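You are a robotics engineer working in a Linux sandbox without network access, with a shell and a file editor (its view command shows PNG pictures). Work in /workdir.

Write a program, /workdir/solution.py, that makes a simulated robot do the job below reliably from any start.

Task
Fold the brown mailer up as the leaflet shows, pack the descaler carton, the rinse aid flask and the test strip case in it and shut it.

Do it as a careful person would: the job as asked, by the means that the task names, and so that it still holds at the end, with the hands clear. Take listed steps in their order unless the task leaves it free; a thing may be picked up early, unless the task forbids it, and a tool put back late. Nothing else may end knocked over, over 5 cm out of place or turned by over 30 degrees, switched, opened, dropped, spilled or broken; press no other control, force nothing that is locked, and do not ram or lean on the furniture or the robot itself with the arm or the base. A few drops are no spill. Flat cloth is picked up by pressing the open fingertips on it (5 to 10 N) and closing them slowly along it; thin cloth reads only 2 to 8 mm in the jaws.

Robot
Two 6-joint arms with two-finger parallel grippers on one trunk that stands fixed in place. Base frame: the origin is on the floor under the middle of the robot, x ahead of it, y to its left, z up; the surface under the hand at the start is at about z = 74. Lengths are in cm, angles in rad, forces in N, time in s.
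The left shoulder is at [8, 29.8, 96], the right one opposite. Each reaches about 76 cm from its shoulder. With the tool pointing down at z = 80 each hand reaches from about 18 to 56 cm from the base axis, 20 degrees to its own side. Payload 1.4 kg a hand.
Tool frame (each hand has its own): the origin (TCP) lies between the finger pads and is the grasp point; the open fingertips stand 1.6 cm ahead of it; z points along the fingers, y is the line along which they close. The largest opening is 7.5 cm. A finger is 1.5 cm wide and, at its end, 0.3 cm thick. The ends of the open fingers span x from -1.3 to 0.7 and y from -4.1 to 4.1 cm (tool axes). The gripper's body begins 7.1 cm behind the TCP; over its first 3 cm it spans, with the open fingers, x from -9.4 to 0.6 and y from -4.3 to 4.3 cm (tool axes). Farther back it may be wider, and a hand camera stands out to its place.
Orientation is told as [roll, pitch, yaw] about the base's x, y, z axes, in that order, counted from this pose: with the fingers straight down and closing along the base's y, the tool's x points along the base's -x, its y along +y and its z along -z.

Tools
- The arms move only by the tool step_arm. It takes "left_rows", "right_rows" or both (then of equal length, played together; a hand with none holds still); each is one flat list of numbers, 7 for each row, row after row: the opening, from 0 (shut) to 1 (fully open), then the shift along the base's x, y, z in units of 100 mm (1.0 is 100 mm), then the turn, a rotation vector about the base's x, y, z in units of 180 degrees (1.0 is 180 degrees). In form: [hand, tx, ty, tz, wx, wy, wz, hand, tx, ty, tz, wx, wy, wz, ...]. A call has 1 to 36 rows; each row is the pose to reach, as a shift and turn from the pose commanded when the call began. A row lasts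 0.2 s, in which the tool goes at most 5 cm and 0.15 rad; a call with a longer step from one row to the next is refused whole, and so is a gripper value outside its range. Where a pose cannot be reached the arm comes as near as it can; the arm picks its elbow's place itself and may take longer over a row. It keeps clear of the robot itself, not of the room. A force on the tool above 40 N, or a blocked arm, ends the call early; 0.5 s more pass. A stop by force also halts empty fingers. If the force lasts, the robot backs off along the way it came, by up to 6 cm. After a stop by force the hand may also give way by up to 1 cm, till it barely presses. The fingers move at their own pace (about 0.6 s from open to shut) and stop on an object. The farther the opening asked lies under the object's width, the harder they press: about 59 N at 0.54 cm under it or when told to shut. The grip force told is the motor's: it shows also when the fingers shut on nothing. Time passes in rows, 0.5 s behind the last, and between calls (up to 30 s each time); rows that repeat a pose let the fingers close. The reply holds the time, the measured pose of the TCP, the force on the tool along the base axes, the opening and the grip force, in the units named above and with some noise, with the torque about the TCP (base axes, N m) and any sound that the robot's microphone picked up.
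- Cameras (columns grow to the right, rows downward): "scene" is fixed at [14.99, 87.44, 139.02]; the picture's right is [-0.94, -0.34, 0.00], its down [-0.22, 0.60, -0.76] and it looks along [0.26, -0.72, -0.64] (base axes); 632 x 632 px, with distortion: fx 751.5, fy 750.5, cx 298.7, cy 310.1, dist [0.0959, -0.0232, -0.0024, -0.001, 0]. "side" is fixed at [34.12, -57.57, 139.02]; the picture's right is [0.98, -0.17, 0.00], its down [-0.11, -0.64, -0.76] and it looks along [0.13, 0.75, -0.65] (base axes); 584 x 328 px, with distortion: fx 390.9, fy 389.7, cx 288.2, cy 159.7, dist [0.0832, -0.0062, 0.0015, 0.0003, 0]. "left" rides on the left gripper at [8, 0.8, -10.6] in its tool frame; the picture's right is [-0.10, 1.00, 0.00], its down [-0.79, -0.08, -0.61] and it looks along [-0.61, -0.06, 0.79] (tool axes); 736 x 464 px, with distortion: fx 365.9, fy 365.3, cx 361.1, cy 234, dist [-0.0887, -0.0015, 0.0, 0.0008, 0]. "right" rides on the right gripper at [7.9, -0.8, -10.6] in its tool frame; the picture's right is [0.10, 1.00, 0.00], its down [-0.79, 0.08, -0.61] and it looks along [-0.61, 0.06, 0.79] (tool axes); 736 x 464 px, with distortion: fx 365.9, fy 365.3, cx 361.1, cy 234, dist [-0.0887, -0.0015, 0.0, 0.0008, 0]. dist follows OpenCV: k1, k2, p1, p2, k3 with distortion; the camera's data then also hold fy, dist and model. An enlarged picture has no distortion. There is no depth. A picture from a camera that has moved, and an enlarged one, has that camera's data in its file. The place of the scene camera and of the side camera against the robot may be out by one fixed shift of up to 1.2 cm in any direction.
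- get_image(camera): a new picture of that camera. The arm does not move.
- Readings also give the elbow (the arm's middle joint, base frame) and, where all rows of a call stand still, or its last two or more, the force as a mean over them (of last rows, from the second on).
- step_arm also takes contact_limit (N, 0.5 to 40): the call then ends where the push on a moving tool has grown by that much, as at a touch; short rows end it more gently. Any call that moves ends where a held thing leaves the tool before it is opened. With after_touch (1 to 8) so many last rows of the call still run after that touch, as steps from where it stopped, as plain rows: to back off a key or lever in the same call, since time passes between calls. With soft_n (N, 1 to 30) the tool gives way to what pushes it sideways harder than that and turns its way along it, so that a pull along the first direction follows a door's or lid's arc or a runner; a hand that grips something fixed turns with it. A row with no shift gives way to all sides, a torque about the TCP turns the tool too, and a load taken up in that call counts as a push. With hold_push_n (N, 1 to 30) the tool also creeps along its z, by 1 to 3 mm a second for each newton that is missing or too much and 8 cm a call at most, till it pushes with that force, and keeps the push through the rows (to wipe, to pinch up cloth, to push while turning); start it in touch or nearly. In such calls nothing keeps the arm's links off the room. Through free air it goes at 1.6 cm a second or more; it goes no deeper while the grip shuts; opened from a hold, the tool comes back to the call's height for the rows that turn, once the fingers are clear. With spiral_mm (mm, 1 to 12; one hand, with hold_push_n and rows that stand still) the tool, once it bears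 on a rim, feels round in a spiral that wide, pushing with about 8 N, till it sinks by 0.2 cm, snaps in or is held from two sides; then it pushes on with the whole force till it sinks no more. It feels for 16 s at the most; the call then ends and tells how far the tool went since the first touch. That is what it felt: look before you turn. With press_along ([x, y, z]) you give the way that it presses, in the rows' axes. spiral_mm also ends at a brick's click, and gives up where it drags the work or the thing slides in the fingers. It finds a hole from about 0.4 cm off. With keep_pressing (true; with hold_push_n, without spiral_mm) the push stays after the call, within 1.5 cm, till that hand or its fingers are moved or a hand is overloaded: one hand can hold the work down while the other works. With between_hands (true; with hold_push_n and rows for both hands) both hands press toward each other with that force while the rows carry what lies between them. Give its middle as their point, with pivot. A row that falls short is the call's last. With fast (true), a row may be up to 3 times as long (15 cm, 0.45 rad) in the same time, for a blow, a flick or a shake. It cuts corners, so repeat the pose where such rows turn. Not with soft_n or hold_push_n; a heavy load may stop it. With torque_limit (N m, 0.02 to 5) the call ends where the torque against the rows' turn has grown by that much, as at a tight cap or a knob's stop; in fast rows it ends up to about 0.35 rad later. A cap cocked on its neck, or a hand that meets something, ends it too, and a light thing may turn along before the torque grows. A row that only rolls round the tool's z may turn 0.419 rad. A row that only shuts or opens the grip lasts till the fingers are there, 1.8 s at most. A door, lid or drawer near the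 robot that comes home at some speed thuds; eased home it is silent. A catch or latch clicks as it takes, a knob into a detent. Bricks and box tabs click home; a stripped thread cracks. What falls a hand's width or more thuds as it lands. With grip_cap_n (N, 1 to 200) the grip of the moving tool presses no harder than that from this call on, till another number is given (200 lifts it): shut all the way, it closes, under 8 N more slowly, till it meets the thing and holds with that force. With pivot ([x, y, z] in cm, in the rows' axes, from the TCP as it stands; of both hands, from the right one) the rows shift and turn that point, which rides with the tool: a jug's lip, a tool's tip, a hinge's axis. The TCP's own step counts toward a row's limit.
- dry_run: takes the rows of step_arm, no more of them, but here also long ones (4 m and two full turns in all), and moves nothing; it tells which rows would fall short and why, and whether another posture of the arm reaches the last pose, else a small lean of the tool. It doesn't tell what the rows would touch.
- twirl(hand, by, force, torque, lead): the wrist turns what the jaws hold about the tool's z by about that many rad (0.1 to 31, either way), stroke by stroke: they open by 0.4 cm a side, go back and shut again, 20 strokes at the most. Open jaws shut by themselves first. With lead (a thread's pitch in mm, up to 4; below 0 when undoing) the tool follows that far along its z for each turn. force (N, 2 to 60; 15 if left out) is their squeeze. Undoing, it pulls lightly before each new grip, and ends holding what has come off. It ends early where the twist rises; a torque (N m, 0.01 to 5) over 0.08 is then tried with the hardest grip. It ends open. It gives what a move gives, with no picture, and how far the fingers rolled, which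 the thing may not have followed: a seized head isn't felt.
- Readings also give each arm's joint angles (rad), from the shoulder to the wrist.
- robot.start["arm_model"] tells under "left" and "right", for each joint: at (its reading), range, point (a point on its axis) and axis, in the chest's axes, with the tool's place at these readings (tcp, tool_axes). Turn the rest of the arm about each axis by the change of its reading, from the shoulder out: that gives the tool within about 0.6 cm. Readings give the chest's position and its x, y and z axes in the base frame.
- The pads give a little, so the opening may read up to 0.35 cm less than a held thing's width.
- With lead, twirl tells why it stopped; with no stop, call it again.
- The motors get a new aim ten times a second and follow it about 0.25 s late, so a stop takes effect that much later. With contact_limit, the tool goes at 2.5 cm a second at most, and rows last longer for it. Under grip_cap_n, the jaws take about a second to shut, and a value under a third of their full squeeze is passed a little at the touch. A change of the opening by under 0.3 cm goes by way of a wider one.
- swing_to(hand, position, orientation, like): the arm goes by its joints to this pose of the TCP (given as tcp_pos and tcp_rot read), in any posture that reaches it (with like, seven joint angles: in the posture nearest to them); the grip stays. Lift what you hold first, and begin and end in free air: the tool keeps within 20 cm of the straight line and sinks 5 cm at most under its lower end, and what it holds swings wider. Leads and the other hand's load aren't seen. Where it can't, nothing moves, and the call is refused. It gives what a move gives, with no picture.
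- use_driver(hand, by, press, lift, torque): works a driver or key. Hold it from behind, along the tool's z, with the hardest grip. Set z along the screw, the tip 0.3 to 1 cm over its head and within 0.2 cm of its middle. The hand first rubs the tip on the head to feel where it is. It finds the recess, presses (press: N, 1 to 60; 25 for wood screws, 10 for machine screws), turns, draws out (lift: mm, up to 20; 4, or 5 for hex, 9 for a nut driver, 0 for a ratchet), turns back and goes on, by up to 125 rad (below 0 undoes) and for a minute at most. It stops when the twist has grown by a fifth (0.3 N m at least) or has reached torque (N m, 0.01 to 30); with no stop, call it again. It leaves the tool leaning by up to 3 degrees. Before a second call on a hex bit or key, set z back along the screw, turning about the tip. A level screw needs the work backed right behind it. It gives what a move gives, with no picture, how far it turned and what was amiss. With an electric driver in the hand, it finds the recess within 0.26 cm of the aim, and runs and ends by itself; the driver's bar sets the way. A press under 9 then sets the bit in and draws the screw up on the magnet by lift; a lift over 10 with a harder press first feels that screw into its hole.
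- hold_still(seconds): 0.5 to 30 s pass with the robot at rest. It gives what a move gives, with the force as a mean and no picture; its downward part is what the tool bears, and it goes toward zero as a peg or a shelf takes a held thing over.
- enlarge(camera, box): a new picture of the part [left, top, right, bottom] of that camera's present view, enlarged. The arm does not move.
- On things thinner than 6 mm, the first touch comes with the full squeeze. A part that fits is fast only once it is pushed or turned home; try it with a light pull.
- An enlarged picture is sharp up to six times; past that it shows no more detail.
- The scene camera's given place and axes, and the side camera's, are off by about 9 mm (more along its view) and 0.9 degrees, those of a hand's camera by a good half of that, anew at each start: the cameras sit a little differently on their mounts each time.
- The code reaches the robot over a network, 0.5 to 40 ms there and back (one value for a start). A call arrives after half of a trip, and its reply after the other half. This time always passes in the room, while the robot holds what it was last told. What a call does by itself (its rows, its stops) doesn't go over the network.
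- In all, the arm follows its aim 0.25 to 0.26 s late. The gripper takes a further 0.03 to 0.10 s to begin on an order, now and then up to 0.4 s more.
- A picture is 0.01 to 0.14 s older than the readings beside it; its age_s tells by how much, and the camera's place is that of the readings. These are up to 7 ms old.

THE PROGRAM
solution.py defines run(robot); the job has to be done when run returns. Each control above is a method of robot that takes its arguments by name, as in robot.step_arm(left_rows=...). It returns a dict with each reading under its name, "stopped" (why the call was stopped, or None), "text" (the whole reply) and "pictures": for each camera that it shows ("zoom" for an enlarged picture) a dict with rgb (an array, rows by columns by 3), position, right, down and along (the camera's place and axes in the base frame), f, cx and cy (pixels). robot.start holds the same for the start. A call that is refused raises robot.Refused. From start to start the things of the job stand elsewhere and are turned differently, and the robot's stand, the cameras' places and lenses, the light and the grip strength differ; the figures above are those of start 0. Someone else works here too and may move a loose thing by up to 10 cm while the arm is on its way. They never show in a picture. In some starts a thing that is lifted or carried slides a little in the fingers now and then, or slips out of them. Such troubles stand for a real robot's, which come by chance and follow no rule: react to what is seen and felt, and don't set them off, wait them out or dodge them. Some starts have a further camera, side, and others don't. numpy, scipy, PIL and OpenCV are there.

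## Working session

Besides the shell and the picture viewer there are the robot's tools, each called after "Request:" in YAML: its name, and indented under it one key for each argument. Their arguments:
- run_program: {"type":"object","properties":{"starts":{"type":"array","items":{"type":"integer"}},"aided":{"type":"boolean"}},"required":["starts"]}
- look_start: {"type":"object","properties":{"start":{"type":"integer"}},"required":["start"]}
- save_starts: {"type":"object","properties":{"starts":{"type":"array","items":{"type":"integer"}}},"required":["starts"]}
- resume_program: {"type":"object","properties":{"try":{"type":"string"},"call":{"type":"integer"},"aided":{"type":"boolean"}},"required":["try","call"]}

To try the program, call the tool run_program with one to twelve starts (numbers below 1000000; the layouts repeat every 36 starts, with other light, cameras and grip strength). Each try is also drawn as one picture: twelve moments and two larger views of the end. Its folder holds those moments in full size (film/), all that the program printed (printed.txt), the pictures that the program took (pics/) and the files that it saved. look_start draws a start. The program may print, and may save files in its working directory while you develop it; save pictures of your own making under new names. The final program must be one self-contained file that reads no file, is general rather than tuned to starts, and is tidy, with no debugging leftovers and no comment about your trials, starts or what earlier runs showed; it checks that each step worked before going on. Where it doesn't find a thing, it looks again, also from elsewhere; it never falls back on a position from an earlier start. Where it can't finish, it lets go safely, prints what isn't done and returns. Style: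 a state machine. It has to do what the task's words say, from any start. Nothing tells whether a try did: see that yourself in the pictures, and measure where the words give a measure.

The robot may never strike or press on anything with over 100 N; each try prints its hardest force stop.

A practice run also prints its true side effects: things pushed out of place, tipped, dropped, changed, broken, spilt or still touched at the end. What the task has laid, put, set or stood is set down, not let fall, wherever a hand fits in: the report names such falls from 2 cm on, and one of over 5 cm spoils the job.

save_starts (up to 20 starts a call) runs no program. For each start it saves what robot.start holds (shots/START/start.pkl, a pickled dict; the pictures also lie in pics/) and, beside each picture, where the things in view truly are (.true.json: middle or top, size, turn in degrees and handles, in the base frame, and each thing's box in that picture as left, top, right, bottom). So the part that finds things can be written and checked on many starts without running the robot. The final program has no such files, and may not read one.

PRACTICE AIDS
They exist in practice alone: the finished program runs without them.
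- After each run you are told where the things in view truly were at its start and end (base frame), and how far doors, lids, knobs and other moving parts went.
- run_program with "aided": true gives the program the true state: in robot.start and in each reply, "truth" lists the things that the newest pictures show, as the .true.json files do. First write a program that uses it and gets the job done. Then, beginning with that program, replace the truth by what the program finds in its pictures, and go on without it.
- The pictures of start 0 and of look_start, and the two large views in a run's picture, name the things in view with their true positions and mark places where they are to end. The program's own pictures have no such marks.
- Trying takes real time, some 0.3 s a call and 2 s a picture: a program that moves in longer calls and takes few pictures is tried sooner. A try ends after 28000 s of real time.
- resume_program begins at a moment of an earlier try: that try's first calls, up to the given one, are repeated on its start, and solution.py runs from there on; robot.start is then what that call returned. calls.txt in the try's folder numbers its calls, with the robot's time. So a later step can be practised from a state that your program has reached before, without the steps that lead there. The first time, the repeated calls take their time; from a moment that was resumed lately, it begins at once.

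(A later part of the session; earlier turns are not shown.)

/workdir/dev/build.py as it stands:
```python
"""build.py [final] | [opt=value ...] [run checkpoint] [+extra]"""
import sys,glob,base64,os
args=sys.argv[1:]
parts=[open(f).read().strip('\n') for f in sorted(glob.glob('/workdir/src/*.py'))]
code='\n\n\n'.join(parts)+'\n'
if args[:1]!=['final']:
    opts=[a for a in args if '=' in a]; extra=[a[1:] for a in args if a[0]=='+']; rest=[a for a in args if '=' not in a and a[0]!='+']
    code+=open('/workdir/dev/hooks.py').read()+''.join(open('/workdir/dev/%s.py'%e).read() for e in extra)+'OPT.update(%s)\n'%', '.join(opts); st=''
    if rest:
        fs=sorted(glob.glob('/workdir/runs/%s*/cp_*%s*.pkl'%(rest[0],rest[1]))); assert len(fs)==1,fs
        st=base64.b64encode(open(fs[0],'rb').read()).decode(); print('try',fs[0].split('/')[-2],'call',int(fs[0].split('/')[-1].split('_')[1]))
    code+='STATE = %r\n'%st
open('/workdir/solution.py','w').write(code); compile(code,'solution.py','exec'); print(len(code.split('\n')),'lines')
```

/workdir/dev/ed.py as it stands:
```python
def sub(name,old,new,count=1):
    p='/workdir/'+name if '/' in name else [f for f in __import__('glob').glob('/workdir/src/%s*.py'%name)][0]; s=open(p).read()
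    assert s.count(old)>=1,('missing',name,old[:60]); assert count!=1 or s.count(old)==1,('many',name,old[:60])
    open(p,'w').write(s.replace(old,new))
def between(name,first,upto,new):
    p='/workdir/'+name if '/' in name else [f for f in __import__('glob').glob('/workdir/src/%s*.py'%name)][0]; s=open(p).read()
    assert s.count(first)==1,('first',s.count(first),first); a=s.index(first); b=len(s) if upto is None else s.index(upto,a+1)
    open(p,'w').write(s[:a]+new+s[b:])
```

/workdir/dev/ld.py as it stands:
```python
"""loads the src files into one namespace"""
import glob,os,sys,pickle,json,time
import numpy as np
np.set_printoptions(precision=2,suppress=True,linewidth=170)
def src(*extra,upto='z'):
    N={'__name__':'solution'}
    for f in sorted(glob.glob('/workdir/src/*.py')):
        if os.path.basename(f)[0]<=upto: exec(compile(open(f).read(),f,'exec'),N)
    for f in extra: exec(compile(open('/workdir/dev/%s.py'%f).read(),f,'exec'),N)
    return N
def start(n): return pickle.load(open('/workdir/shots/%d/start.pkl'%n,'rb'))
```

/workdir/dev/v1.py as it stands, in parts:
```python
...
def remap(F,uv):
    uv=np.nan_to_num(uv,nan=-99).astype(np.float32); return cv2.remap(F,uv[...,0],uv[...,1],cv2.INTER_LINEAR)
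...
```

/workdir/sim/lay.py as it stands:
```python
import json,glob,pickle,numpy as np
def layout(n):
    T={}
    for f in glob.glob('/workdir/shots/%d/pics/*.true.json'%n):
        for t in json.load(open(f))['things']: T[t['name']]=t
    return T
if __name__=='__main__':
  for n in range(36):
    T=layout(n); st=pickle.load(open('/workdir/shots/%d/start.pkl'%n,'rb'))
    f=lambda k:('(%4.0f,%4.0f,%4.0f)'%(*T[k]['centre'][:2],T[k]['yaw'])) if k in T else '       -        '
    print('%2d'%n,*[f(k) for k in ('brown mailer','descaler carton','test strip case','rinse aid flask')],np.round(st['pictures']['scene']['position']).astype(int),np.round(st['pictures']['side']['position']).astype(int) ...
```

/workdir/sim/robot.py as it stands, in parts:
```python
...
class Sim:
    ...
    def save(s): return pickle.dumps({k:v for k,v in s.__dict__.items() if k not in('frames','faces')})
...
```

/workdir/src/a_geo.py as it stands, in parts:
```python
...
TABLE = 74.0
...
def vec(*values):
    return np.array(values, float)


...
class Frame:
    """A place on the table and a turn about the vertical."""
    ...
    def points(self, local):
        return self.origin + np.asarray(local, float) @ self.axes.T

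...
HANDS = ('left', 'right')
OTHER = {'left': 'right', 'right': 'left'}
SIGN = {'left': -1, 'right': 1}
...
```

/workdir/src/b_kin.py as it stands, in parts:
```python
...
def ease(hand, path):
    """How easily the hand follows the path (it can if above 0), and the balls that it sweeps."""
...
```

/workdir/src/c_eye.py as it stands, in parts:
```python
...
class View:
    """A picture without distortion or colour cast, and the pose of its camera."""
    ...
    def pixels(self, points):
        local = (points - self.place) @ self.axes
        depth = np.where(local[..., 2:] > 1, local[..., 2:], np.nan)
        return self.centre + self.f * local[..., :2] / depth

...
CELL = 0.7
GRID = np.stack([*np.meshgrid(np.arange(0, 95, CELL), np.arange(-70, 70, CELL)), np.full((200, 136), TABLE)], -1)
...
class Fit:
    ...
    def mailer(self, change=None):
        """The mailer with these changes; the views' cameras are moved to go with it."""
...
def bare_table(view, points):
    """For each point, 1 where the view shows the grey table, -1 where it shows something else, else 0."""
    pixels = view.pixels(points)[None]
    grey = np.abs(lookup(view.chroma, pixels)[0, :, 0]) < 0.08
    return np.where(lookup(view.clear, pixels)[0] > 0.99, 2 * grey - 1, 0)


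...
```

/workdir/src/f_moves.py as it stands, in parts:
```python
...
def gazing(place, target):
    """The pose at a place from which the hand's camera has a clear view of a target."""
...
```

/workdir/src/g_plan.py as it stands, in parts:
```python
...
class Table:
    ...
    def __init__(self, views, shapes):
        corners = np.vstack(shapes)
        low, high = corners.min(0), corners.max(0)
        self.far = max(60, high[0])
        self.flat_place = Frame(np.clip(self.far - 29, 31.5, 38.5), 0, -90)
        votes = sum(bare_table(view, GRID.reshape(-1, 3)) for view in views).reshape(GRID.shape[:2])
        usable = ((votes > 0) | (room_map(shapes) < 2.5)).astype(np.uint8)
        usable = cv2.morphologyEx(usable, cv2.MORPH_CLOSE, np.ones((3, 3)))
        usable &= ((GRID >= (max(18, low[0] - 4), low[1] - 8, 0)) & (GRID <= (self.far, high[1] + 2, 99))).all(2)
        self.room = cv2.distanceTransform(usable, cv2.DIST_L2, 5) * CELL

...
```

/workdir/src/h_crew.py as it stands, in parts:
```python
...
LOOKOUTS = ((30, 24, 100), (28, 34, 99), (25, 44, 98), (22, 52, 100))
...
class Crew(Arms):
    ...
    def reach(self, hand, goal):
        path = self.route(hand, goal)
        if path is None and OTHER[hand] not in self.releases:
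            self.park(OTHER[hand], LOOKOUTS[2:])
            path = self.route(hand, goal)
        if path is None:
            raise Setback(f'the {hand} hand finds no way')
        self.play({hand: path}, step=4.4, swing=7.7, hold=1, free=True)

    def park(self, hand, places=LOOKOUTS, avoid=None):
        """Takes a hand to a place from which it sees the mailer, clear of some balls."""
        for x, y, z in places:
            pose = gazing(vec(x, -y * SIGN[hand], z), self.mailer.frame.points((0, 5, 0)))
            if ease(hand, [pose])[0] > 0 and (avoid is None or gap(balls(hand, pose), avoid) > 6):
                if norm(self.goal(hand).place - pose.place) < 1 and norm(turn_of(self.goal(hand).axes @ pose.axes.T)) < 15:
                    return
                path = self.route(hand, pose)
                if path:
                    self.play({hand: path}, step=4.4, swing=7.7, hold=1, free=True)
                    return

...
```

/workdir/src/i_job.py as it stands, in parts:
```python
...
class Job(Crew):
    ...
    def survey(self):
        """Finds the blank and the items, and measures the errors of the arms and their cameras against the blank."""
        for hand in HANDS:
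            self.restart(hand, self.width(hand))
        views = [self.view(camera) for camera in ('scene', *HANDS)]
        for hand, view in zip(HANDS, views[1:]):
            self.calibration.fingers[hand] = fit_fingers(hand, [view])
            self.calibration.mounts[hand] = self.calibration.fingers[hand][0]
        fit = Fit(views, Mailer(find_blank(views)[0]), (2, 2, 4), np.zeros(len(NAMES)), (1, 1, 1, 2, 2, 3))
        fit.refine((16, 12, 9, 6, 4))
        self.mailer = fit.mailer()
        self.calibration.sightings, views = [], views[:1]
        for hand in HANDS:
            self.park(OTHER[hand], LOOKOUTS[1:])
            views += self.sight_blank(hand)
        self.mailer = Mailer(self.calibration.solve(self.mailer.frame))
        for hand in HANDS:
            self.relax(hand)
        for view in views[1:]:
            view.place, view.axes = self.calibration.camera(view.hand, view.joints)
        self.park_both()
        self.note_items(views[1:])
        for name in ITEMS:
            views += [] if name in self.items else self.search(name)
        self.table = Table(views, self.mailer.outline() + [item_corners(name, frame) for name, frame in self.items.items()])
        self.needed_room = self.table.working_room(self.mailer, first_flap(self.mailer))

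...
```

```bash
cd /workdir; sed -n 150,415p src/c_eye.py; cat src/d_cal.py | head -60
```

```text
    rows = np.array(rows)
    return rows[:, 0].astype(int), rows[:, 1:3], rows[:, 3:5], rows[:, 5] > 0


EDGE_PANEL, EDGE_PLACE, EDGE_OUTWARD, EDGE_IS_CREASE = edge_samples()


def silhouette(view, mailer, shrink):
    canvas = np.zeros((view.card.shape[0] // shrink, view.card.shape[1] // shrink), np.uint8)
    for i in range(len(NAMES)):
        view.paint(canvas, mailer.corners(i), shrink=shrink)
    return canvas


class Edges:
    """The mailer's edges that a view should show: their points, pixels and outward normals."""

    def __init__(self, view, mailer):
        chosen = np.flatnonzero(~EDGE_IS_CREASE | (np.abs(mailer.angles[EDGE_PANEL]) > 28))
        panel, axes = EDGE_PANEL[chosen], mailer.axes[EDGE_PANEL[chosen]]
        points = mailer.origins[panel] + np.einsum('nij,nj->ni', axes[..., :2], EDGE_PLACE[chosen])
        outward = np.einsum('nij,nj->ni', axes[..., :2], EDGE_OUTWARD[chosen])
        sight = points - view.place
        sight /= np.linalg.norm(sight, axis=1)[:, None]
        across = np.cross(np.cross(outward, axes[..., 2]), sight)
        breadth = np.linalg.norm(across, axis=1)
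        across *= (np.sign((across * outward).sum(1) + 1e-9) / (breadth + 1e-9))[:, None]
        crease = EDGE_IS_CREASE[chosen]
        points = points + across * (CARD / 2 * np.abs((across * axes[..., 2]).sum(1)))[:, None]
        pixels = view.pixels(points)
        seen = (breadth > 0.3) & (lookup(view.clear, pixels[None])[0] > 0.99)
        seen[seen] = ~mailer.hides(view.place, points[seen] - 0.35 * sight[seen])
        self.panel, self.points, self.pixels, self.crease = panel[seen], points[seen], pixels[seen], crease[seen]
        normals = across[seen] @ view.axes[:, :2]
        self.normals = normals / np.linalg.norm(normals, axis=1)[:, None]
        self.length = np.minimum(0.5 * breadth[seen] * view.f / np.linalg.norm(self.points - view.place, axis=1), 10)
        self.free = np.zeros(len(self.panel), bool)
        if seen.any():
            beside = lookup(silhouette(view, mailer, 1), (self.pixels + 4 * self.normals)[None])[0]
            self.free = (beside == 0) | (self.panel == 0) & (np.abs(EDGE_PLACE[chosen][seen, 0]) < 9.6)

    def strength(self, view, reach):
        """How much the picture looks like each edge at the offsets -reach .. reach along its normal."""
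        line = self.pixels[:, None] + self.normals[:, None] * np.arange(-reach - 2, reach + 3)[None, :, None]
        card, light, clear = (lookup(image, line) for image in (view.card, view.light, view.clear))
        fall = (card[:, :-4] + card[:, 1:-3] - card[:, 3:-1] - card[:, 4:]) / 2
        step = np.abs(light[:, 1:-3] - light[:, 3:-1]) / 0.3 * np.minimum(card[:, :-4], card[:, 4:])
        within = np.maximum(np.minimum(step, 0.5 + 0.1 * step), fall)
        return np.where(self.free[:, None], fall, within) * (np.minimum(clear[:, :-4], clear[:, 4:]) > 0.99)


def peaks(strength, reach):
    """The offset and the height of the best peak in each row, nearer ones preferred."""
    offsets = np.arange(-reach, reach + 1)
    best = np.clip((strength * np.exp(-0.7 * (offsets / reach) ** 2)).argmax(1), 1, 2 * reach - 1)
    before, top, after = (strength[np.arange(len(best)), best + shift] for shift in (-1, 0, 1))
    return offsets[best] + np.clip((before - after) / np.minimum(before - 2 * top + after, -1e-6) / 2, -1, 1), top


def robust_step(rates, offsets, weights, width, prior, current):
    """The change of the unknowns that best explains the offsets, and its information matrix."""
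    step = np.zeros(rates.shape[1])
    for scale in np.linspace(1.0, 0.45, 5) * width:
        trust = weights / (1 + ((offsets - rates @ step) / scale) ** 2) ** 2
        information = rates.T @ (rates * trust[:, None])
        step = np.linalg.solve(information + np.diag(prior), rates.T @ (trust * offsets) - prior * current)
    return step, information


def climb(score, start, steps, rounds):
    """Walks uphill along each unknown in turn, with ever smaller steps."""
    best, top = np.array(start, float), score(start)
    for size in 0.5 ** np.arange(rounds):
        for _ in range(6):
            before = top
            for i, sign in product(np.flatnonzero(steps), (1, -1)):
                trial = best.copy()
                trial[i] += sign * size * steps[i]
                value = score(trial)
                if value > top:
                    best, top = trial, value
            if top == before:
                break
    return best, top


class Fit:
    """The mailer's pose and creases as some views show them.

    The unknowns are changes to a guess: the mailer's x, y and yaw, the angle of each
    crease, and for each camera a shift and a turn about its fingertips.  The spreads
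    tell how far each of them may be out.
    """

    CREASES, CAMERAS = 3, 3 + len(NAMES)

    def __init__(self, views, guess, pose_spread, crease_spread, camera_spread):
        self.views, self.guess = views, guess
        self.spread = np.maximum(np.r_[pose_spread, crease_spread, np.tile(camera_spread, len(views))], 1e-3)
        self.cameras = [(view.place, view.axes, view.place + 14 * view.axes[:, 2]) for view in views]
        self.evidence = [cv2.resize(view.evidence(), (view.card.shape[1] // 4, view.card.shape[0] // 4),
                                    interpolation=cv2.INTER_AREA) for view in views]
        self.change = np.zeros(len(self.spread))
        self.information = np.zeros((len(self.spread),) * 2)
        self.support, self.share = 0, 0.0

    def mailer(self, change=None):
        """The mailer with these changes; the views' cameras are moved to go with it."""
        change = self.change if change is None else change
        for view, (place, axes, pivot), own in zip(self.views, self.cameras, change[self.CAMERAS:].reshape(-1, 6)):
            swing = turn(own[3:])
            view.place, view.axes = pivot + swing @ (place - pivot) + own[:3], swing @ axes
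        frame = Frame(*(self.guess.frame.origin[:2] + change[:2]), self.guess.frame.yaw + change[2])
        return Mailer(frame, self.guess.angles + change[self.CREASES:self.CAMERAS])

    def area_score(self, change):
        mailer = self.mailer(change)
        covered = sum((evidence * silhouette(view, mailer, 4)).sum() for view, evidence in zip(self.views, self.evidence))
        return float(covered) - 2 * np.log1p((change / self.spread) ** 2).sum()

    def full_score(self, change):
        score, mailer = self.area_score(change), self.mailer(change)
        for view in self.views:
            edges = Edges(view, mailer)
            if len(edges.panel):
                score += (np.minimum(edges.strength(view, 3).max(1), 0.5) - 0.22) @ edges.length
        return score

    def align(self, unknowns, steps, rounds=4):
        sizes = np.zeros(len(self.change))
        sizes[unknowns] = steps
        self.change, score = climb(self.area_score, self.change, sizes, rounds)
        return score

    def scan(self, name, angles):
        """Tries these angles of one crease and keeps the best."""
        trials = np.tile(self.change, (len(angles), 1))
        trials[:, self.CREASES + INDEX[name]] = angles - self.guess[name]
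        self.change = max(trials, key=self.full_score)

    def rates(self, number, mailer, edges):
        """How far each edge moves in one view, in pixels, with each unknown."""
        per_cm = self.views[number].pixel_rates(edges.points, edges.normals)
        moment = np.cross(edges.points, per_cm)

        def about(point):
            return (moment - np.cross(point, per_cm)) * DEG

        rates = np.zeros((len(per_cm), len(self.change)))
        rates[:, :3] = np.c_[per_cm[:, :2], about(mailer.frame.origin) @ Z]
        for i in range(1, len(NAMES)):
            _, pivot, axis, _ = PANELS[NAMES[i]]
            turning = about(mailer.origins[i] + mailer.axes[i] @ pivot) @ (mailer.axes[i] @ axis)
            rates[:, self.CREASES + i] = turning * LINEAGE[edges.panel, i]
        first = self.CAMERAS + 6 * number
        rates[:, first:first + 6] = -np.c_[per_cm, about(self.cameras[number][2])]
        return rates

    def refine(self, reaches=(12, 9, 6, 4, 3, 3)):
        """Moves the model's edges onto the nearest edges in the pictures."""
        for reach in reaches:
            mailer, found = self.mailer(), []
            for number, view in enumerate(self.views):
                edges = Edges(view, mailer)
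                if len(edges.panel):
                    found.append((self.rates(number, mailer, edges), *peaks(edges.strength(view, reach), reach), edges.free))
            if not found:
                self.support, self.share = 0, 0.0
                return
            rates, offsets, heights, free = (np.concatenate(part) for part in zip(*found))
            weights = np.clip(heights / 0.15 - 1, 0, 1) * np.where(free, 0.12, 0.04)
            step, self.information = robust_step(rates, offsets, weights, reach * 0.7, self.spread ** -2, self.change)
            self.change = self.change + step
            met = (weights > 0) & (np.abs(offsets - rates @ step) < 2)
            self.support, self.share = int(met.sum()), met[free].sum() / max(free.sum(), 1)

    def doubt(self):
        """How far each unknown may still be out."""
        return np.sqrt(np.diag(np.linalg.inv(self.information + np.diag(self.spread ** -2))))


# In the order of packing: the size of each item's coloured body, its colour, and its white
# label as half its length and where it begins and ends across the top.
ITEMS = {
    'test strip case': (vec(7.6, 4.4, 1.6), vec(-0.63, -0.64), (3.8, -2.2, -0.6)),
    'descaler carton': (vec(8.5, 5.0, 1.8), vec(1.1, 0.49), (4.25, -2.5, -0.65)),
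    'rinse aid flask': (vec(7.2, 4.5, 1.9), vec(-0.82, -0.33), (2.85, 0.1, 2.0)),
}
BLOCK = np.array(list(product((-0.5, 0.5), (-0.5, 0.5), (0, 1))))


def item_corners(name, frame, floor=0.0):
    return frame.points(BLOCK * ITEMS[name][0] + floor * Z)


def item_colour(view, name):
    """From 0 to 1, how well each pixel has the item's colour."""
    colour = ITEMS[name][1].astype(np.float32)
    depth = view.chroma @ colour / (colour @ colour)
    astray = np.abs(view.chroma @ (colour[::-1] * (1, -1)).astype(np.float32)) / (colour @ colour)
    least = 0.6 if colour[0] > 0 else 0.35
    return np.clip((depth - least) / 0.15, 0, 1) * np.clip(2 - astray / (0.03 + 0.07 * np.abs(depth)), 0, 1) * view.inside


def patches_of(view, colour, floor):
    """Rough places of the patches of a colour that have about the size of an item."""
    patches = cv2.morphologyEx((colour > 0.5).astype(np.uint8), cv2.MORPH_CLOSE, np.ones((5, 5)))
    _, _, sizes, middles = cv2.connectedComponentsWithStats(patches)
    places = view.on_level(middles[1:], TABLE + floor + 1.4)
    areas = sizes[1:, 4] * (np.linalg.norm(places - view.place, axis=1) / view.f) ** 2
    return [place for area, place in zip(areas, places) if 4 < area < 70 and 12 < place[0] < 85
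            and abs(place[1]) < 60 and (place - view.place) @ view.axes[:, 2] > 0]


def fit_item(view, name, colour, near, floor):
    """The item's frame near a rough place, how well it fits the picture, and the share of it in plain view."""
    size, _, (half, start, end) = ITEMS[name]
    label = np.array([(x, y, floor + size[2]) for x in (-half, half) for y in (start, end)])
    scale = view.f / norm(near - view.place)
    left, top = np.maximum(view.pixels(near) - 9 * scale, 0).astype(int)
    window = np.s_[top:top + int(18 * scale), left:left + int(18 * scale)]
    lettering = cv2.getStructuringElement(cv2.MORPH_ELLIPSE, (2 * int(0.35 * scale) + 1,) * 2)
    colour = cv2.morphologyEx(colour[window].astype(np.float32), cv2.MORPH_CLOSE, lettering)
    evidence = colour - (1 - colour) * view.clear[window]

    def coloured(values):
        frame, canvas = Frame(*values), np.zeros(view.card.shape, np.uint8)
        view.paint(canvas, item_corners(name, frame, floor))
        view.paint(canvas, frame.points(label), 0)
        return canvas[window]

    def score(values):
        canvas = coloured(values)
        return cv2.mean(evidence, canvas)[0] * cv2.countNonZero(canvas)

    starts = [(*Frame(*near[:2], yaw).points(0.3 * (start + end) * Y)[:2], yaw) for yaw in range(0, 360, 15)]
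    starts.sort(key=score)
    values, _ = max((climb(score, first, (0.8, 0.8, 10), 4) for first in starts[-3:]), key=lambda result: result[1])
    frame, canvas = Frame(*values), coloured(values)
    agreement = (colour * canvas).sum() / max(np.maximum(colour, canvas * view.clear[window]).sum(), 1)
    spots = frame.points(np.array(list(product(np.linspace(-0.6, 0.6, 5), (-0.6, 0, 0.6), (1,)))) * size + floor * Z)
    return frame, agreement, lookup(view.clear, view.pixels(spots)[None]).mean()


def bare_table(view, points):
    """For each point, 1 where the view shows the grey table, -1 where it shows something else, else 0."""
    pixels = view.pixels(points)[None]
    grey = np.abs(lookup(view.chroma, pixels)[0, :, 0]) < 0.08
    return np.where(lookup(view.clear, pixels)[0] > 0.99, 2 * grey - 1, 0)


def on_table(view, place):
    ring = Frame(*place[:2], 0).points([(7 * cos(angle), 7 * sin(angle), 0) for angle in range(0, 360, 10)])
    around = bare_table(view, ring)
    return (around > 0).sum() > 0.6 * (around < 0).sum()


def find_item(view, name, floor=0.0):
    """The frame of the patch that looks most like the item, and from 0 to 1 how well it was seen."""
    colour = item_colour(view, name)
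    fits = [fit_item(view, name, colour, place, floor) for place in patches_of(view, colour, floor)
            if floor or on_table(view, place)]
    return max(((frame, agreement * shown) for frame, agreement, shown in fits if agreement > 0.5),
               key=lambda each: each[1], default=(None, 0.0))


# --------------------------------------------------------------- calibration

# The outline of a finger as its hand's camera sees it, from the pad's edge over the tip to its back.
FINGER_OUTLINE = np.array([(-3.26, 0.03, -2.05), (-1.67, 0, 0.2), (-0.4, -0.01, 1.55), (0.59, 0, 1.6),
                           (0.66, 0.24, 1.59), (0.73, 0.69, -1.2), (0.74, 1.55, -3.29)])
OFFSET_SPREAD = vec(0.6, 0.6, 0.6, 2.0, 2.0, 2.0)
MOUNT_SPREAD = vec(0.4, 0.4, 0.4, 0.6, 0.6, 0.6)
CAMERA_SPREAD = vec(0.08, 0.08, 0.08, 0.25, 0.25, 0.25)


def mounted(hand, change):
    place, axes = nominal_mount(hand)
    return place + change[:3], turn(change[3:]) @ axes


def finger_samples():
    """Points on the outlines of both open fingers and the direction of the outline there."""
    points, tangents = [], []
    for k in (1, -1):
        outline = (FINGER_OUTLINE + (0, FULL_WIDTH / 2, 0)) * (1, k, 1)
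        for a, b in zip(outline, outline[1:]):
            for part in (np.arange(8) + 0.5) / 8:
                points.append(a + (b - a) * part)
                tangents.append(k * (b - a))
    return np.array(points), np.array(tangents)


def fit_fingers(hand, views):
    """How the camera sits, judged by where the dark open fingers stand in its pictures; and how surely."""
    view = views[0]
    kept = view.place, view.axes
    light = np.mean([each.light for each in views], axis=0)
    points, tangents = finger_samples()

    def outline(change, reach):
        view.place, view.axes = mounted(hand, change)
        normals = np.cross(tangents, points - view.place) @ view.axes[:, :2]
        normals /= np.linalg.norm(normals, axis=1)[:, None]
        pixels = view.pixels(points)
        line = lookup(light, pixels[:, None] + normals[:, None] * np.arange(-reach - 1, reach + 2)[None, :, None])
        return pixels, normals, line[:, 2:] - line[:, :-2]

    def rates(change, normals):
        per_cm = view.pixel_rates(points, normals)
        return -np.c_[per_cm, np.cross(points - view.place, per_cm) * DEG]

    _, normals, rise = outline(np.zeros(6), 60)
    rise = cv2.blur(cv2.dilate(np.clip(rise, -0.1, 0.2), np.ones((1, 3))), (5, 1))
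    sideways = np.arange(-1.5, 1.51, 0.1)
    shifts = np.array(list(product(sideways, sideways, np.arange(-1.2, 1.21, 0.2)))) @ view.axes.T
    moves = np.clip(np.rint(shifts @ rates(np.zeros(6), normals)[:, :3].T).astype(int) + 60, 0, 120)
    change = np.r_[shifts[rise[np.arange(len(points)), moves].sum(1).argmax()], 0, 0, 0]
    for reach in (8, 5, 4, 3, 3):
        _, normals, rise = outline(change, reach)
        offsets, heights = peaks(rise, reach)
        step, information = robust_step(rates(change, normals), offsets, 0.5 * (heights > 0.05), reach * 0.7,
                                        MOUNT_SPREAD ** -2, change)
        change = change + step
    view.place, view.axes = kept
    return change, information
```

```bash
cd /workdir; cat > /tmp/a6.py <<'E'
from ld import *
from lay import layout
N=src(upto='g'); globals().update(N)
from PIL import Image
tiles=[]
for n in (1,3,5,9,13,16,20,22,26,30,33,35):
    v=View(start(n)['pictures']['scene']); rgb=start(n)['pictures']['scene']['rgb']
    px=v.pixels(GRID)-24; im=cv2.remap(rgb,px[...,0].astype('f'),px[...,1].astype('f'),cv2.INTER_LINEAR)
    b=bare_table(v,GRID.reshape(-1,3)).reshape(GRID.shape[:2]); im=im.copy(); im[b>0,1]=np.minimum(im[b>0,1].astype(int)+45,255)
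    for y in (-28,0,46): im[int((y+70)/CELL),:]=(255,0,0)
    for x in (20,40,60): im[:,int(x/CELL)]=(255,255,0)
    tiles.append(cv2.resize(im[::-1,::-1].transpose(1,0,2).copy(),None,fx=1.5,fy=1.5))
Image.fromarray(np.vstack([np.hstack(tiles[i:i+4]) for i in (0,4,8)])).save('view/a.png')
E
sim/run /tmp/a6.py
```

```text
(no output)
```

View /workdir/view/a.png

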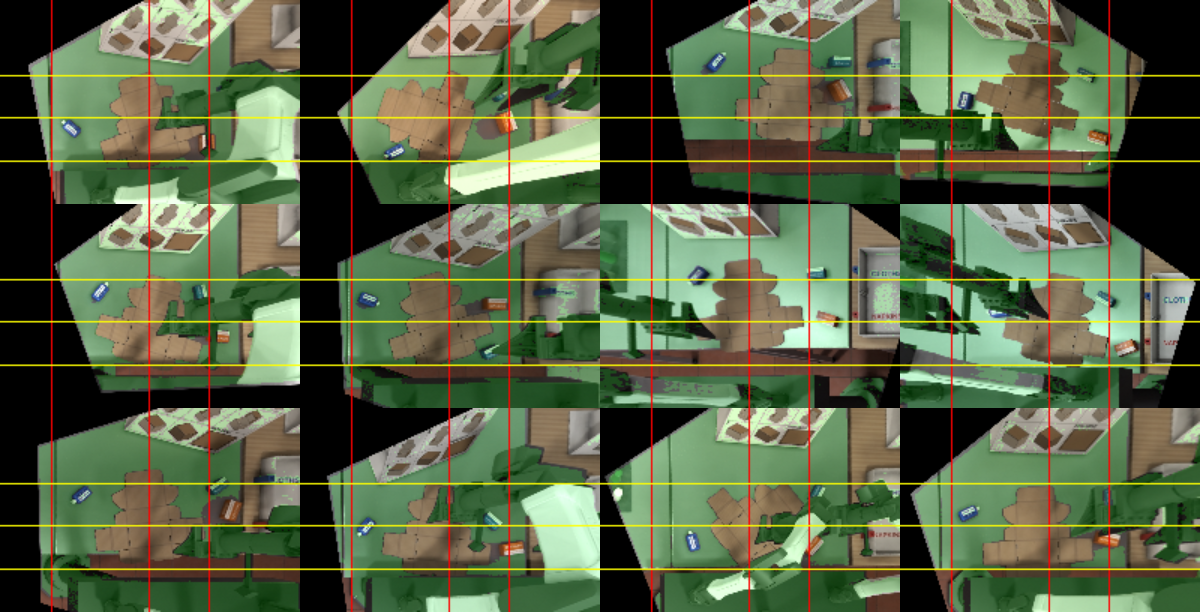

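```bash
cd /workdir; sim/run - <<'E'
from ed import *
sub('h','''        for x, y, z in places:
            pose = gazing(vec(x, -y * SIGN[hand], z), self.mailer.frame.points((0, 5, 0)))
            if ease''','''        middle = self.mailer.frame.points((0, 5, 0))
        for (x, y, z), ahead in product(places, (0, 8, 16, 28)):
            pose = gazing(vec(x, -y * SIGN[hand], z), middle + ahead * X)
            if ease''')
sub('g','(self.far, high[1] + 2, 99)','(self.far, max(34, high[1] + 2), 99)')
E
cat > /tmp/a7.py <<'E'
from ld import *
from lay import layout
N=src('hooks'); globals().update(N)
for n in range(0,36,3):
    T=layout(n); F=Frame(*T['brown mailer']['centre'][:2],T['brown mailer']['yaw']); mid=F.points((0,5,0))
    print(n,[[next((a for a in (0,8,16,28) if ease(h,[gazing(vec(x,-y*SIGN[h],z),mid+a*X)])[0]>0),None) for x,y,z in LOOKOUTS] for h in HANDS])
E
sim/run /tmp/a7.py
```

```text
0 [[0, 0, 16, None], [0, 16, None, None]]
3 [[0, 0, 28, None], [0, 8, None, None]]
6 [[0, 0, 8, None], [0, 16, None, None]]
9 [[0, 0, 8, None], [0, 0, None, None]]
12 [[0, 0, 28, None], [0, 0, 28, None]]
15 [[0, 0, 8, None], [0, 0, None, None]]
18 [[0, 0, None, None], [0, 0, 16, None]]
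21 [[0, 0, 28, None], [0, 0, None, None]]
24 [[0, 8, None, None], [0, 0, 28, None]]
27 [[0, 0, 16, None], [0, 0, None, None]]
30 [[0, 0, 28, None], [0, 16, None, None]]
33 [[0, 0, None, None], [0, 0, 28, None]]
```

```bash
cd /workdir; sim/run - <<'E'
from ed import *
sub('h','''        for (x, y, z), ahead in product(places, (0, 8, 16, 28)):
            pose = gazing(vec(x, -y * SIGN[hand], z), middle + ahead * X)
''','''        for (x, y, z), part in product(places, (0, 0.25, 0.5, 1)):
            ahead = vec(x + 22, -y * SIGN[hand], TABLE)
            pose = gazing(vec(x, -y * SIGN[hand], z), middle + (ahead - middle) * part)
''')
sub('i','''            self.park(OTHER[hand], LOOKOUTS[1:])
''','''            self.park(OTHER[hand], LOOKOUTS[2:])
''')
E
sed -i 's/for a in (0,8,16,28) if ease(h,\[gazing(vec(x,-y\*SIGN\[h\],z),mid+a\*X)\])/for a in (0,.25,.5,1) if ease(h,[gazing(vec(x,-y*SIGN[h],z),mid+a*(vec(x+22,-y*SIGN[h],74)-mid))])/' /tmp/a7.py; sim/run /tmp/a7.py | head -4; python3 dev/build.py until=1100
```

```text
0 [[0, 0, 0.25, 1], [0, 0.25, 1, 1]]
3 [[0, 0, 0.5, 1], [0, 0.25, 0.5, 1]]
6 [[0, 0, 0.25, 1], [0, 0.25, 1, 1]]
9 [[0, 0, 0.25, 1], [0, 0, 0.5, 1]]
2349 lines
```

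Request:
run_program:
  starts: [7,3,1]
  aided: true

```text
start 7: the program ran to its end; ended at 909 s after 567 calls; force stops 1, the hardest at 40 N; side effects: none; picture: runs/064_start7/film.png
truly, at the start (base frame, cm): brown mailer middle [36.3, 6.9, 74.1], turned -83.0 degrees; descaler carton middle [30.7, -24.2, 74.9], turned -39.0 degrees; brown mailer inside top [36.7, 7.0, 74.3], turned -83.0 degrees; rinse aid flask middle [34.3, 41.3, 75.0], turned -22.0 degrees; test strip case middle [52.2, -18.2, 74.8], turned 65.0 degrees; brown mailer right front ear middle [29.1, -6.0, 74.1], turned to -0.0 degrees (shut 90.0, open 0.0); brown mailer right wall top middle [38.4, -10.0, 74.1], turned to 0.0 degrees (shut 90.0, open 0.0); brown mailer right outer wall middle [37.9, -6.3, 74.1], turned to -0.0 degrees (shut 90.0, open 0.0); brown mailer right inner wall middle [38.9, -13.7, 74.1], turned to 0.0 degrees (shut 90.0, open 0.0); brown mailer left front ear middle [26.2, 17.6, 74.1], turned to -0.0 degrees (shut 90.0, open 0.0); brown mailer left outer wall middle [34.6, 20.1, 74.1], turned to -0.0 degrees (shut 90.0, open 0.0); brown mailer front wall middle [27.5, 5.8, 74.1], turned to 0.0 degrees (shut 90.0, open 0.0); brown mailer left wall top middle [34.1, 23.9, 74.1], turned to 0.0 degrees (shut 90.0, open 0.0); brown mailer right back ear middle [46.4, -3.8, 74.1], turned to 0.0 degrees (shut 90.0, open 0.0); brown mailer left inner wall middle [33.7, 27.6, 74.1], turned to 0.0 degrees (shut 90.0, open 0.0); brown mailer left back ear middle [43.4, 19.8, 74.1], turned to 0.0 degrees (shut 90.0, open 0.0)
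truly, at the end (base frame, cm): brown mailer middle [39.1, -0.3, 74.1], turned -88.0 degrees; descaler carton middle [24.2, -23.7, 74.9], turned 89.0 degrees; brown mailer inside top [39.5, -0.3, 74.3], turned -88.0 degrees; rinse aid flask middle [34.3, 41.3, 75.0], turned -22.0 degrees; test strip case middle [53.1, -24.8, 74.8], turned -3.0 degrees; brown mailer right inner wall middle [39.6, -20.0, 76.7], turned to 44.6 degrees (shut 90.0, open 0.0); brown mailer left front ear middle [35.6, 9.1, 77.6], turned to 89.4 degrees (shut 90.0, open 0.0); brown mailer right front ear middle [36.1, -10.2, 77.6], turned to 83.4 degrees (shut 90.0, open 0.0); brown mailer left inner wall middle [38.5, 20.5, 74.2], turned to 0.4 degrees (shut 90.0, open 0.0); brown mailer left wall top middle [38.6, 16.8, 74.2], turned to -0.5 degrees (shut 90.0, open 0.0); brown mailer right wall top middle [39.5, -17.4, 74.2], turned to 2.5 degrees (shut 90.0, open 0.0); brown mailer left back ear middle [42.5, 9.4, 77.9], turned to 88.2 degrees (shut 90.0, open 0.0); brown mailer left outer wall middle [38.7, 13.0, 74.2], turned to 0.1 degrees (shut 90.0, open 0.0); brown mailer right outer wall middle [39.4, -13.6, 74.2], turned to 0.2 degrees (shut 90.0, open 0.0); brown mailer right back ear middle [43.0, -9.9, 77.9], turned to 85.0 degrees (shut 90.0, open 0.0); brown mailer left lid wing middle [50.9, 8.2, 83.0], turned to 101.8 degrees (shut 90.0, open 0.0)
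truly, parts that move: brown mailer right front ear turns from 90 (shut) to 0 (open) degrees: -0 at the start, -23.3 to 155.2 on the way, 83.4 at the end; brown mailer right wall top turns from 90 (shut) to 0 (open) degrees: 0 at the start, -0.9 to 3.5 on the way, 2.5 at the end; brown mailer right outer wall turns from 90 (shut) to 0 (open) degrees: -0 at the start, -2.4 to 0.9 on the way, 0.2 at the end; brown mailer right inner wall turns from 90 (shut) to 0 (open) degrees: 0 at the start, 0 to 55.1 on the way, 44.6 at the end; brown mailer left front ear turns from 90 (shut) to 0 (open) degrees: -0 at the start, -23.3 to 153.9 on the way, 89.4 at the end; brown mailer left outer wall turns from 90 (shut) to 0 (open) degrees: -0 at the start, -1.1 to 1.9 on the way, 0.1 at the end; brown mailer front wall turns from 90 (shut) to 0 (open) degrees: 0 at the start, 0 to 145 on the way, 86.5 at the end; brown mailer left wall top turns from 90 (shut) to 0 (open) degrees: 0 at the start, -0.7 to 0.2 on the way, -0.5 at the end
pry front: an arm was stopped
Not done: the step "roll right" keeps failing. Not packed: test strip case, descaler carton, rinse aid flask. The mailer is not shut.
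surve@0 shift.tsc@57 shift.dc@81 pry.f@108 ! pry.f@125 fold.f@146 carry@197 pry.rw@216 fold.rw@239 pry.lw@282 fold.lw@302 crank@344 carry@391 twist.r@409 twist.l@485 pry.ri@562 roll.r@582 roll.r@645 roll.r@706 roll.r@771 carry@832 roll.r@850 end t909

start 3: the program ran to its end; ended at 224 s after 149 calls; force stops 0; side effects: none; picture: runs/064_start3/film.png
truly, at the start (base frame, cm): brown mailer middle [36.5, 4.5, 74.1], turned -19.0 degrees; descaler carton middle [37.1, -23.5, 74.9], turned 20.0 degrees; brown mailer inside top [36.6, 4.9, 74.3], turned -19.0 degrees; rinse aid flask middle [23.1, 27.3, 75.0], turned 118.0 degrees; test strip case middle [50.5, -18.8, 74.8], turned 56.0 degrees; brown mailer left back ear middle [28.0, 16.5, 74.1], turned to 0.0 degrees (shut 90.0, open 0.0); brown mailer front wall middle [33.7, -3.9, 74.1], turned to 0.0 degrees (shut 90.0, open 0.0); brown mailer left outer wall middle [23.9, 8.7, 74.1], turned to -0.0 degrees (shut 90.0, open 0.0); brown mailer back wall middle [39.3, 12.9, 74.1], turned to -0.0 degrees (shut 90.0, open 0.0); brown mailer left wall top middle [20.3, 9.9, 74.1], turned to -0.0 degrees (shut 90.0, open 0.0); brown mailer left lid wing middle [31.4, 24.7, 74.1], turned to 0.0 degrees (shut 90.0, open 0.0); brown mailer right front ear middle [45.0, -7.5, 74.1], turned to -0.0 degrees (shut 90.0, open 0.0); brown mailer left front ear middle [22.5, 0.0, 74.1], turned to -0.0 degrees (shut 90.0, open 0.0); brown mailer lid middle [42.1, 21.2, 74.1], turned to -0.0 degrees (shut 90.0, open 0.0); brown mailer left inner wall middle [16.8, 11.1, 74.1], turned to -0.0 degrees (shut 90.0, open 0.0); brown mailer right back ear middle [50.6, 9.0, 74.1], turned to 0.0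 degrees (shut 90.0, open 0.0)
truly, at the end (base frame, cm): brown mailer middle [36.5, 4.5, 74.1], turned -19.0 degrees; descaler carton middle [37.1, -23.5, 74.9], turned 20.0 degrees; brown mailer inside top [36.6, 4.9, 74.3], turned -19.0 degrees; rinse aid flask middle [23.1, 27.3, 75.0], turned 118.0 degrees; test strip case middle [54.5, -24.1, 74.8], turned 0.0 degrees; brown mailer left lid wing middle [31.4, 24.7, 74.1], turned to 0.0 degrees (shut 90.0, open 0.0); brown mailer left back ear middle [28.0, 16.5, 74.1], turned to 0.0 degrees (shut 90.0, open 0.0); brown mailer lid middle [42.1, 21.2, 74.1], turned to -0.0 degrees (shut 90.0, open 0.0); brown mailer back wall middle [39.3, 12.9, 74.1], turned to -0.0 degrees (shut 90.0, open 0.0); brown mailer tuck flap middle [44.7, 29.0, 74.1], turned to -0.0 degrees (shut 90.0, open 0.0); brown mailer left outer wall middle [23.9, 8.7, 74.1], turned to -0.0 degrees (shut 90.0, open 0.0); brown mailer left wall top middle [20.3, 9.9, 74.1], turned to -0.0 degrees (shut 90.0, open 0.0); brown mailer left inner wall middle [16.8, 11.1, 74.1], turned to -0.0 degrees (shut 90.0, open 0.0); brown mailer front wall middle [33.7, -3.9, 74.1], turned to 0.0 degrees (shut 90.0, open 0.0); brown mailer right front ear middle [45.0, -7.5, 74.1], turned to -0.0 degrees (shut 90.0, open 0.0); brown mailer right lid wing middle [52.8, 17.6, 74.1], turned to 0.0 degrees (shut 90.0, open 0.0)
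truly, parts that move: brown mailer left back ear turns from 90 (shut) to 0 (open) degrees: 0 at the start, 0 to 0 on the way, 0 at the end; brown mailer front wall turns from 90 (shut) to 0 (open) degrees: 0 at the start, 0 to 0 on the way, 0 at the end; brown mailer left outer wall turns from 90 (shut) to 0 (open) degrees: -0 at the start, -0 to -0 on the way, -0 at the end; brown mailer back wall turns from 90 (shut) to 0 (open) degrees: -0 at the start, -0 to -0 on the way, -0 at the end; brown mailer left wall top turns from 90 (shut) to 0 (open) degrees: -0 at the start, -0 to -0 on the way, -0 at the end; brown mailer left lid wing turns from 90 (shut) to 0 (open) degrees: 0 at the start, 0 to 0 on the way, 0 at the end; brown mailer right front ear turns from 90 (shut) to 0 (open) degrees: -0 at the start, -0 to -0 on the way, -0 at the end; brown mailer left front ear turns from 90 (shut) to 0 (open) degrees: -0 at the start, -0 to -0 on the way, -0 at the end
shift descaler carton: the descaler carton is not under the hand
shift rinse aid flask: the rinse aid flask is not under the hand
find rinse aid flask: the left hand finds no way
find rinse aid flask: the left hand finds no way
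find rinse aid flask: the left hand finds no way
find rinse aid flask: the left hand finds no way
find rinse aid flask: the left hand finds no way
Not done: the step "find rinse aid flask" keeps failing. Not packed: test strip case, descaler carton, rinse aid flask. The mailer is not shut.
surve@0 shift.tsc@56 shift.dc@79 ! find.dc@89 shift.raf@106 ! find.raf@120 ! find.raf@140 ! find.raf@161 ! find.raf@182 ! find.raf@203 ! end t224

start 1: the program ran to its end; ended at 539 s after 350 calls; force stops 0; side effects: none; picture: runs/064_start1/film.png
truly, at the start (base frame, cm): brown mailer middle [30.0, -0.6, 74.1], turned -74.0 degrees; descaler carton middle [26.3, -23.9, 74.9], turned -179.0 degrees; brown mailer inside top [30.3, -0.5, 74.3], turned -74.0 degrees; rinse aid flask middle [34.7, 37.6, 75.0], turned 48.0 degrees; test strip case middle [48.7, -32.1, 74.8], turned -3.0 degrees; brown mailer left back ear middle [35.0, 13.3, 74.1], turned to 0.0 degrees (shut 90.0, open 0.0); brown mailer right inner wall middle [35.8, -20.6, 74.1], turned to 0.0 degrees (shut 90.0, open 0.0); brown mailer left outer wall middle [26.2, 12.2, 74.1], turned to -0.0 degrees (shut 90.0, open 0.0); brown mailer right wall top middle [34.7, -17.0, 74.1], turned to 0.0 degrees (shut 90.0, open 0.0); brown mailer left wall top middle [25.2, 15.8, 74.1], turned to 0.0 degrees (shut 90.0, open 0.0); brown mailer back wall middle [38.5, 1.9, 74.1], turned to -0.0 degrees (shut 90.0, open 0.0); brown mailer right outer wall middle [33.7, -13.4, 74.1], turned to -0.0 degrees (shut 90.0, open 0.0); brown mailer left inner wall middle [24.2, 19.4, 74.1], turned to 0.0 degrees (shut 90.0, open 0.0); brown mailer left lid wing middle [43.6, 15.1, 74.1], turned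 to 0.0 degrees (shut 90.0, open 0.0); brown mailer left front ear middle [18.3, 8.4, 74.1], turned to -0.0 degrees (shut 90.0, open 0.0); brown mailer right back ear middle [41.6, -9.6, 74.1], turned to 0.0 degrees (shut 90.0, open 0.0)
truly, at the end (base frame, cm): brown mailer middle [40.4, 1.0, 74.2], turned -88.0 degrees; descaler carton middle [26.7, -29.5, 74.9], turned -116.0 degrees; brown mailer inside top [40.8, 1.0, 74.3], turned -88.0 degrees; rinse aid flask middle [34.7, 37.6, 75.0], turned 48.0 degrees; test strip case middle [48.7, -32.1, 74.8], turned -3.0 degrees; brown mailer right front ear middle [34.9, -11.1, 77.4], turned to -0.8 degrees (shut 90.0, open 0.0); brown mailer left front ear middle [34.0, 12.6, 77.4], turned to -0.8 degrees (shut 90.0, open 0.0); brown mailer left inner wall middle [39.6, 21.8, 74.2], turned to 0.3 degrees (shut 90.0, open 0.0); brown mailer right inner wall middle [41.3, -19.8, 74.2], turned to 0.1 degrees (shut 90.0, open 0.0); brown mailer left wall top middle [39.7, 18.1, 74.2], turned to -0.3 degrees (shut 90.0, open 0.0); brown mailer right wall top middle [41.2, -16.1, 74.2], turned to 0.2 degrees (shut 90.0, open 0.0); brown mailer left outer wall middle [39.9, 14.3, 74.2], turned to 0.0 degrees (shut 90.0, open 0.0); brown mailer right outer wall middle [41.0, -12.3, 74.2], turned to 0.0 degrees (shut 90.0, open 0.0); brown mailer left back ear middle [46.8, 13.1, 77.2], turned to -10.7 degrees (shut 90.0, open 0.0); brown mailer right back ear middle [47.8, -10.5, 77.2], turned to -10.7 degrees (shut 90.0, open 0.0); brown mailer left lid wing middle [53.2, 10.3, 82.4], turned to 88.6 degrees (shut 90.0, open 0.0)
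truly, parts that move: brown mailer left back ear turns from 90 (shut) to 0 (open) degrees: 0 at the start, -24.2 to 0.3 on the way, -10.7 at the end; brown mailer right inner wall turns from 90 (shut) to 0 (open) degrees: 0 at the start, 0 to 0.2 on the way, 0.1 at the end; brown mailer left outer wall turns from 90 (shut) to 0 (open) degrees: -0 at the start, -0 to 0.4 on the way, 0 at the end; brown mailer right wall top turns from 90 (shut) to 0 (open) degrees: 0 at the start, 0 to 0.3 on the way, 0.2 at the end; brown mailer left wall top turns from 90 (shut) to 0 (open) degrees: 0 at the start, -0.3 to 0.1 on the way, -0.3 at the end; brown mailer back wall turns from 90 (shut) to 0 (open) degrees: -0 at the start, -0.1 to 145.3 on the way, 72.1 at the end; brown mailer right outer wall turns from 90 (shut) to 0 (open) degrees: -0 at the start, -0 to 0.5 on the way, 0 at the end; brown mailer left inner wall turns from 90 (shut) to 0 (open) degrees: 0 at the start, 0 to 0.4 on the way, 0.3 at the end
twist_ears right: the right hand finds no way
twist_ears right: the right hand finds no way
twist_ears right: the right hand finds no way
twist_ears right: the right hand finds no way
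twist_ears right: the right hand finds no way
Not done: the step "twist_ears right" keeps failing. Not packed: test strip case, descaler carton, rinse aid flask. The mailer is not shut.
surve@0 shift.dc@57 pry.lw@82 fold.lw@106 carry@145 pry.rw@166 fold.rw@189 crank@235 carry@284 pry.f@302 fold.f@320 fold.f@369 carry@418 twist.r@437 ! twist.r@457 ! twist.r@479 ! twist.r@499 ! twist.r@519 ! end t539
```

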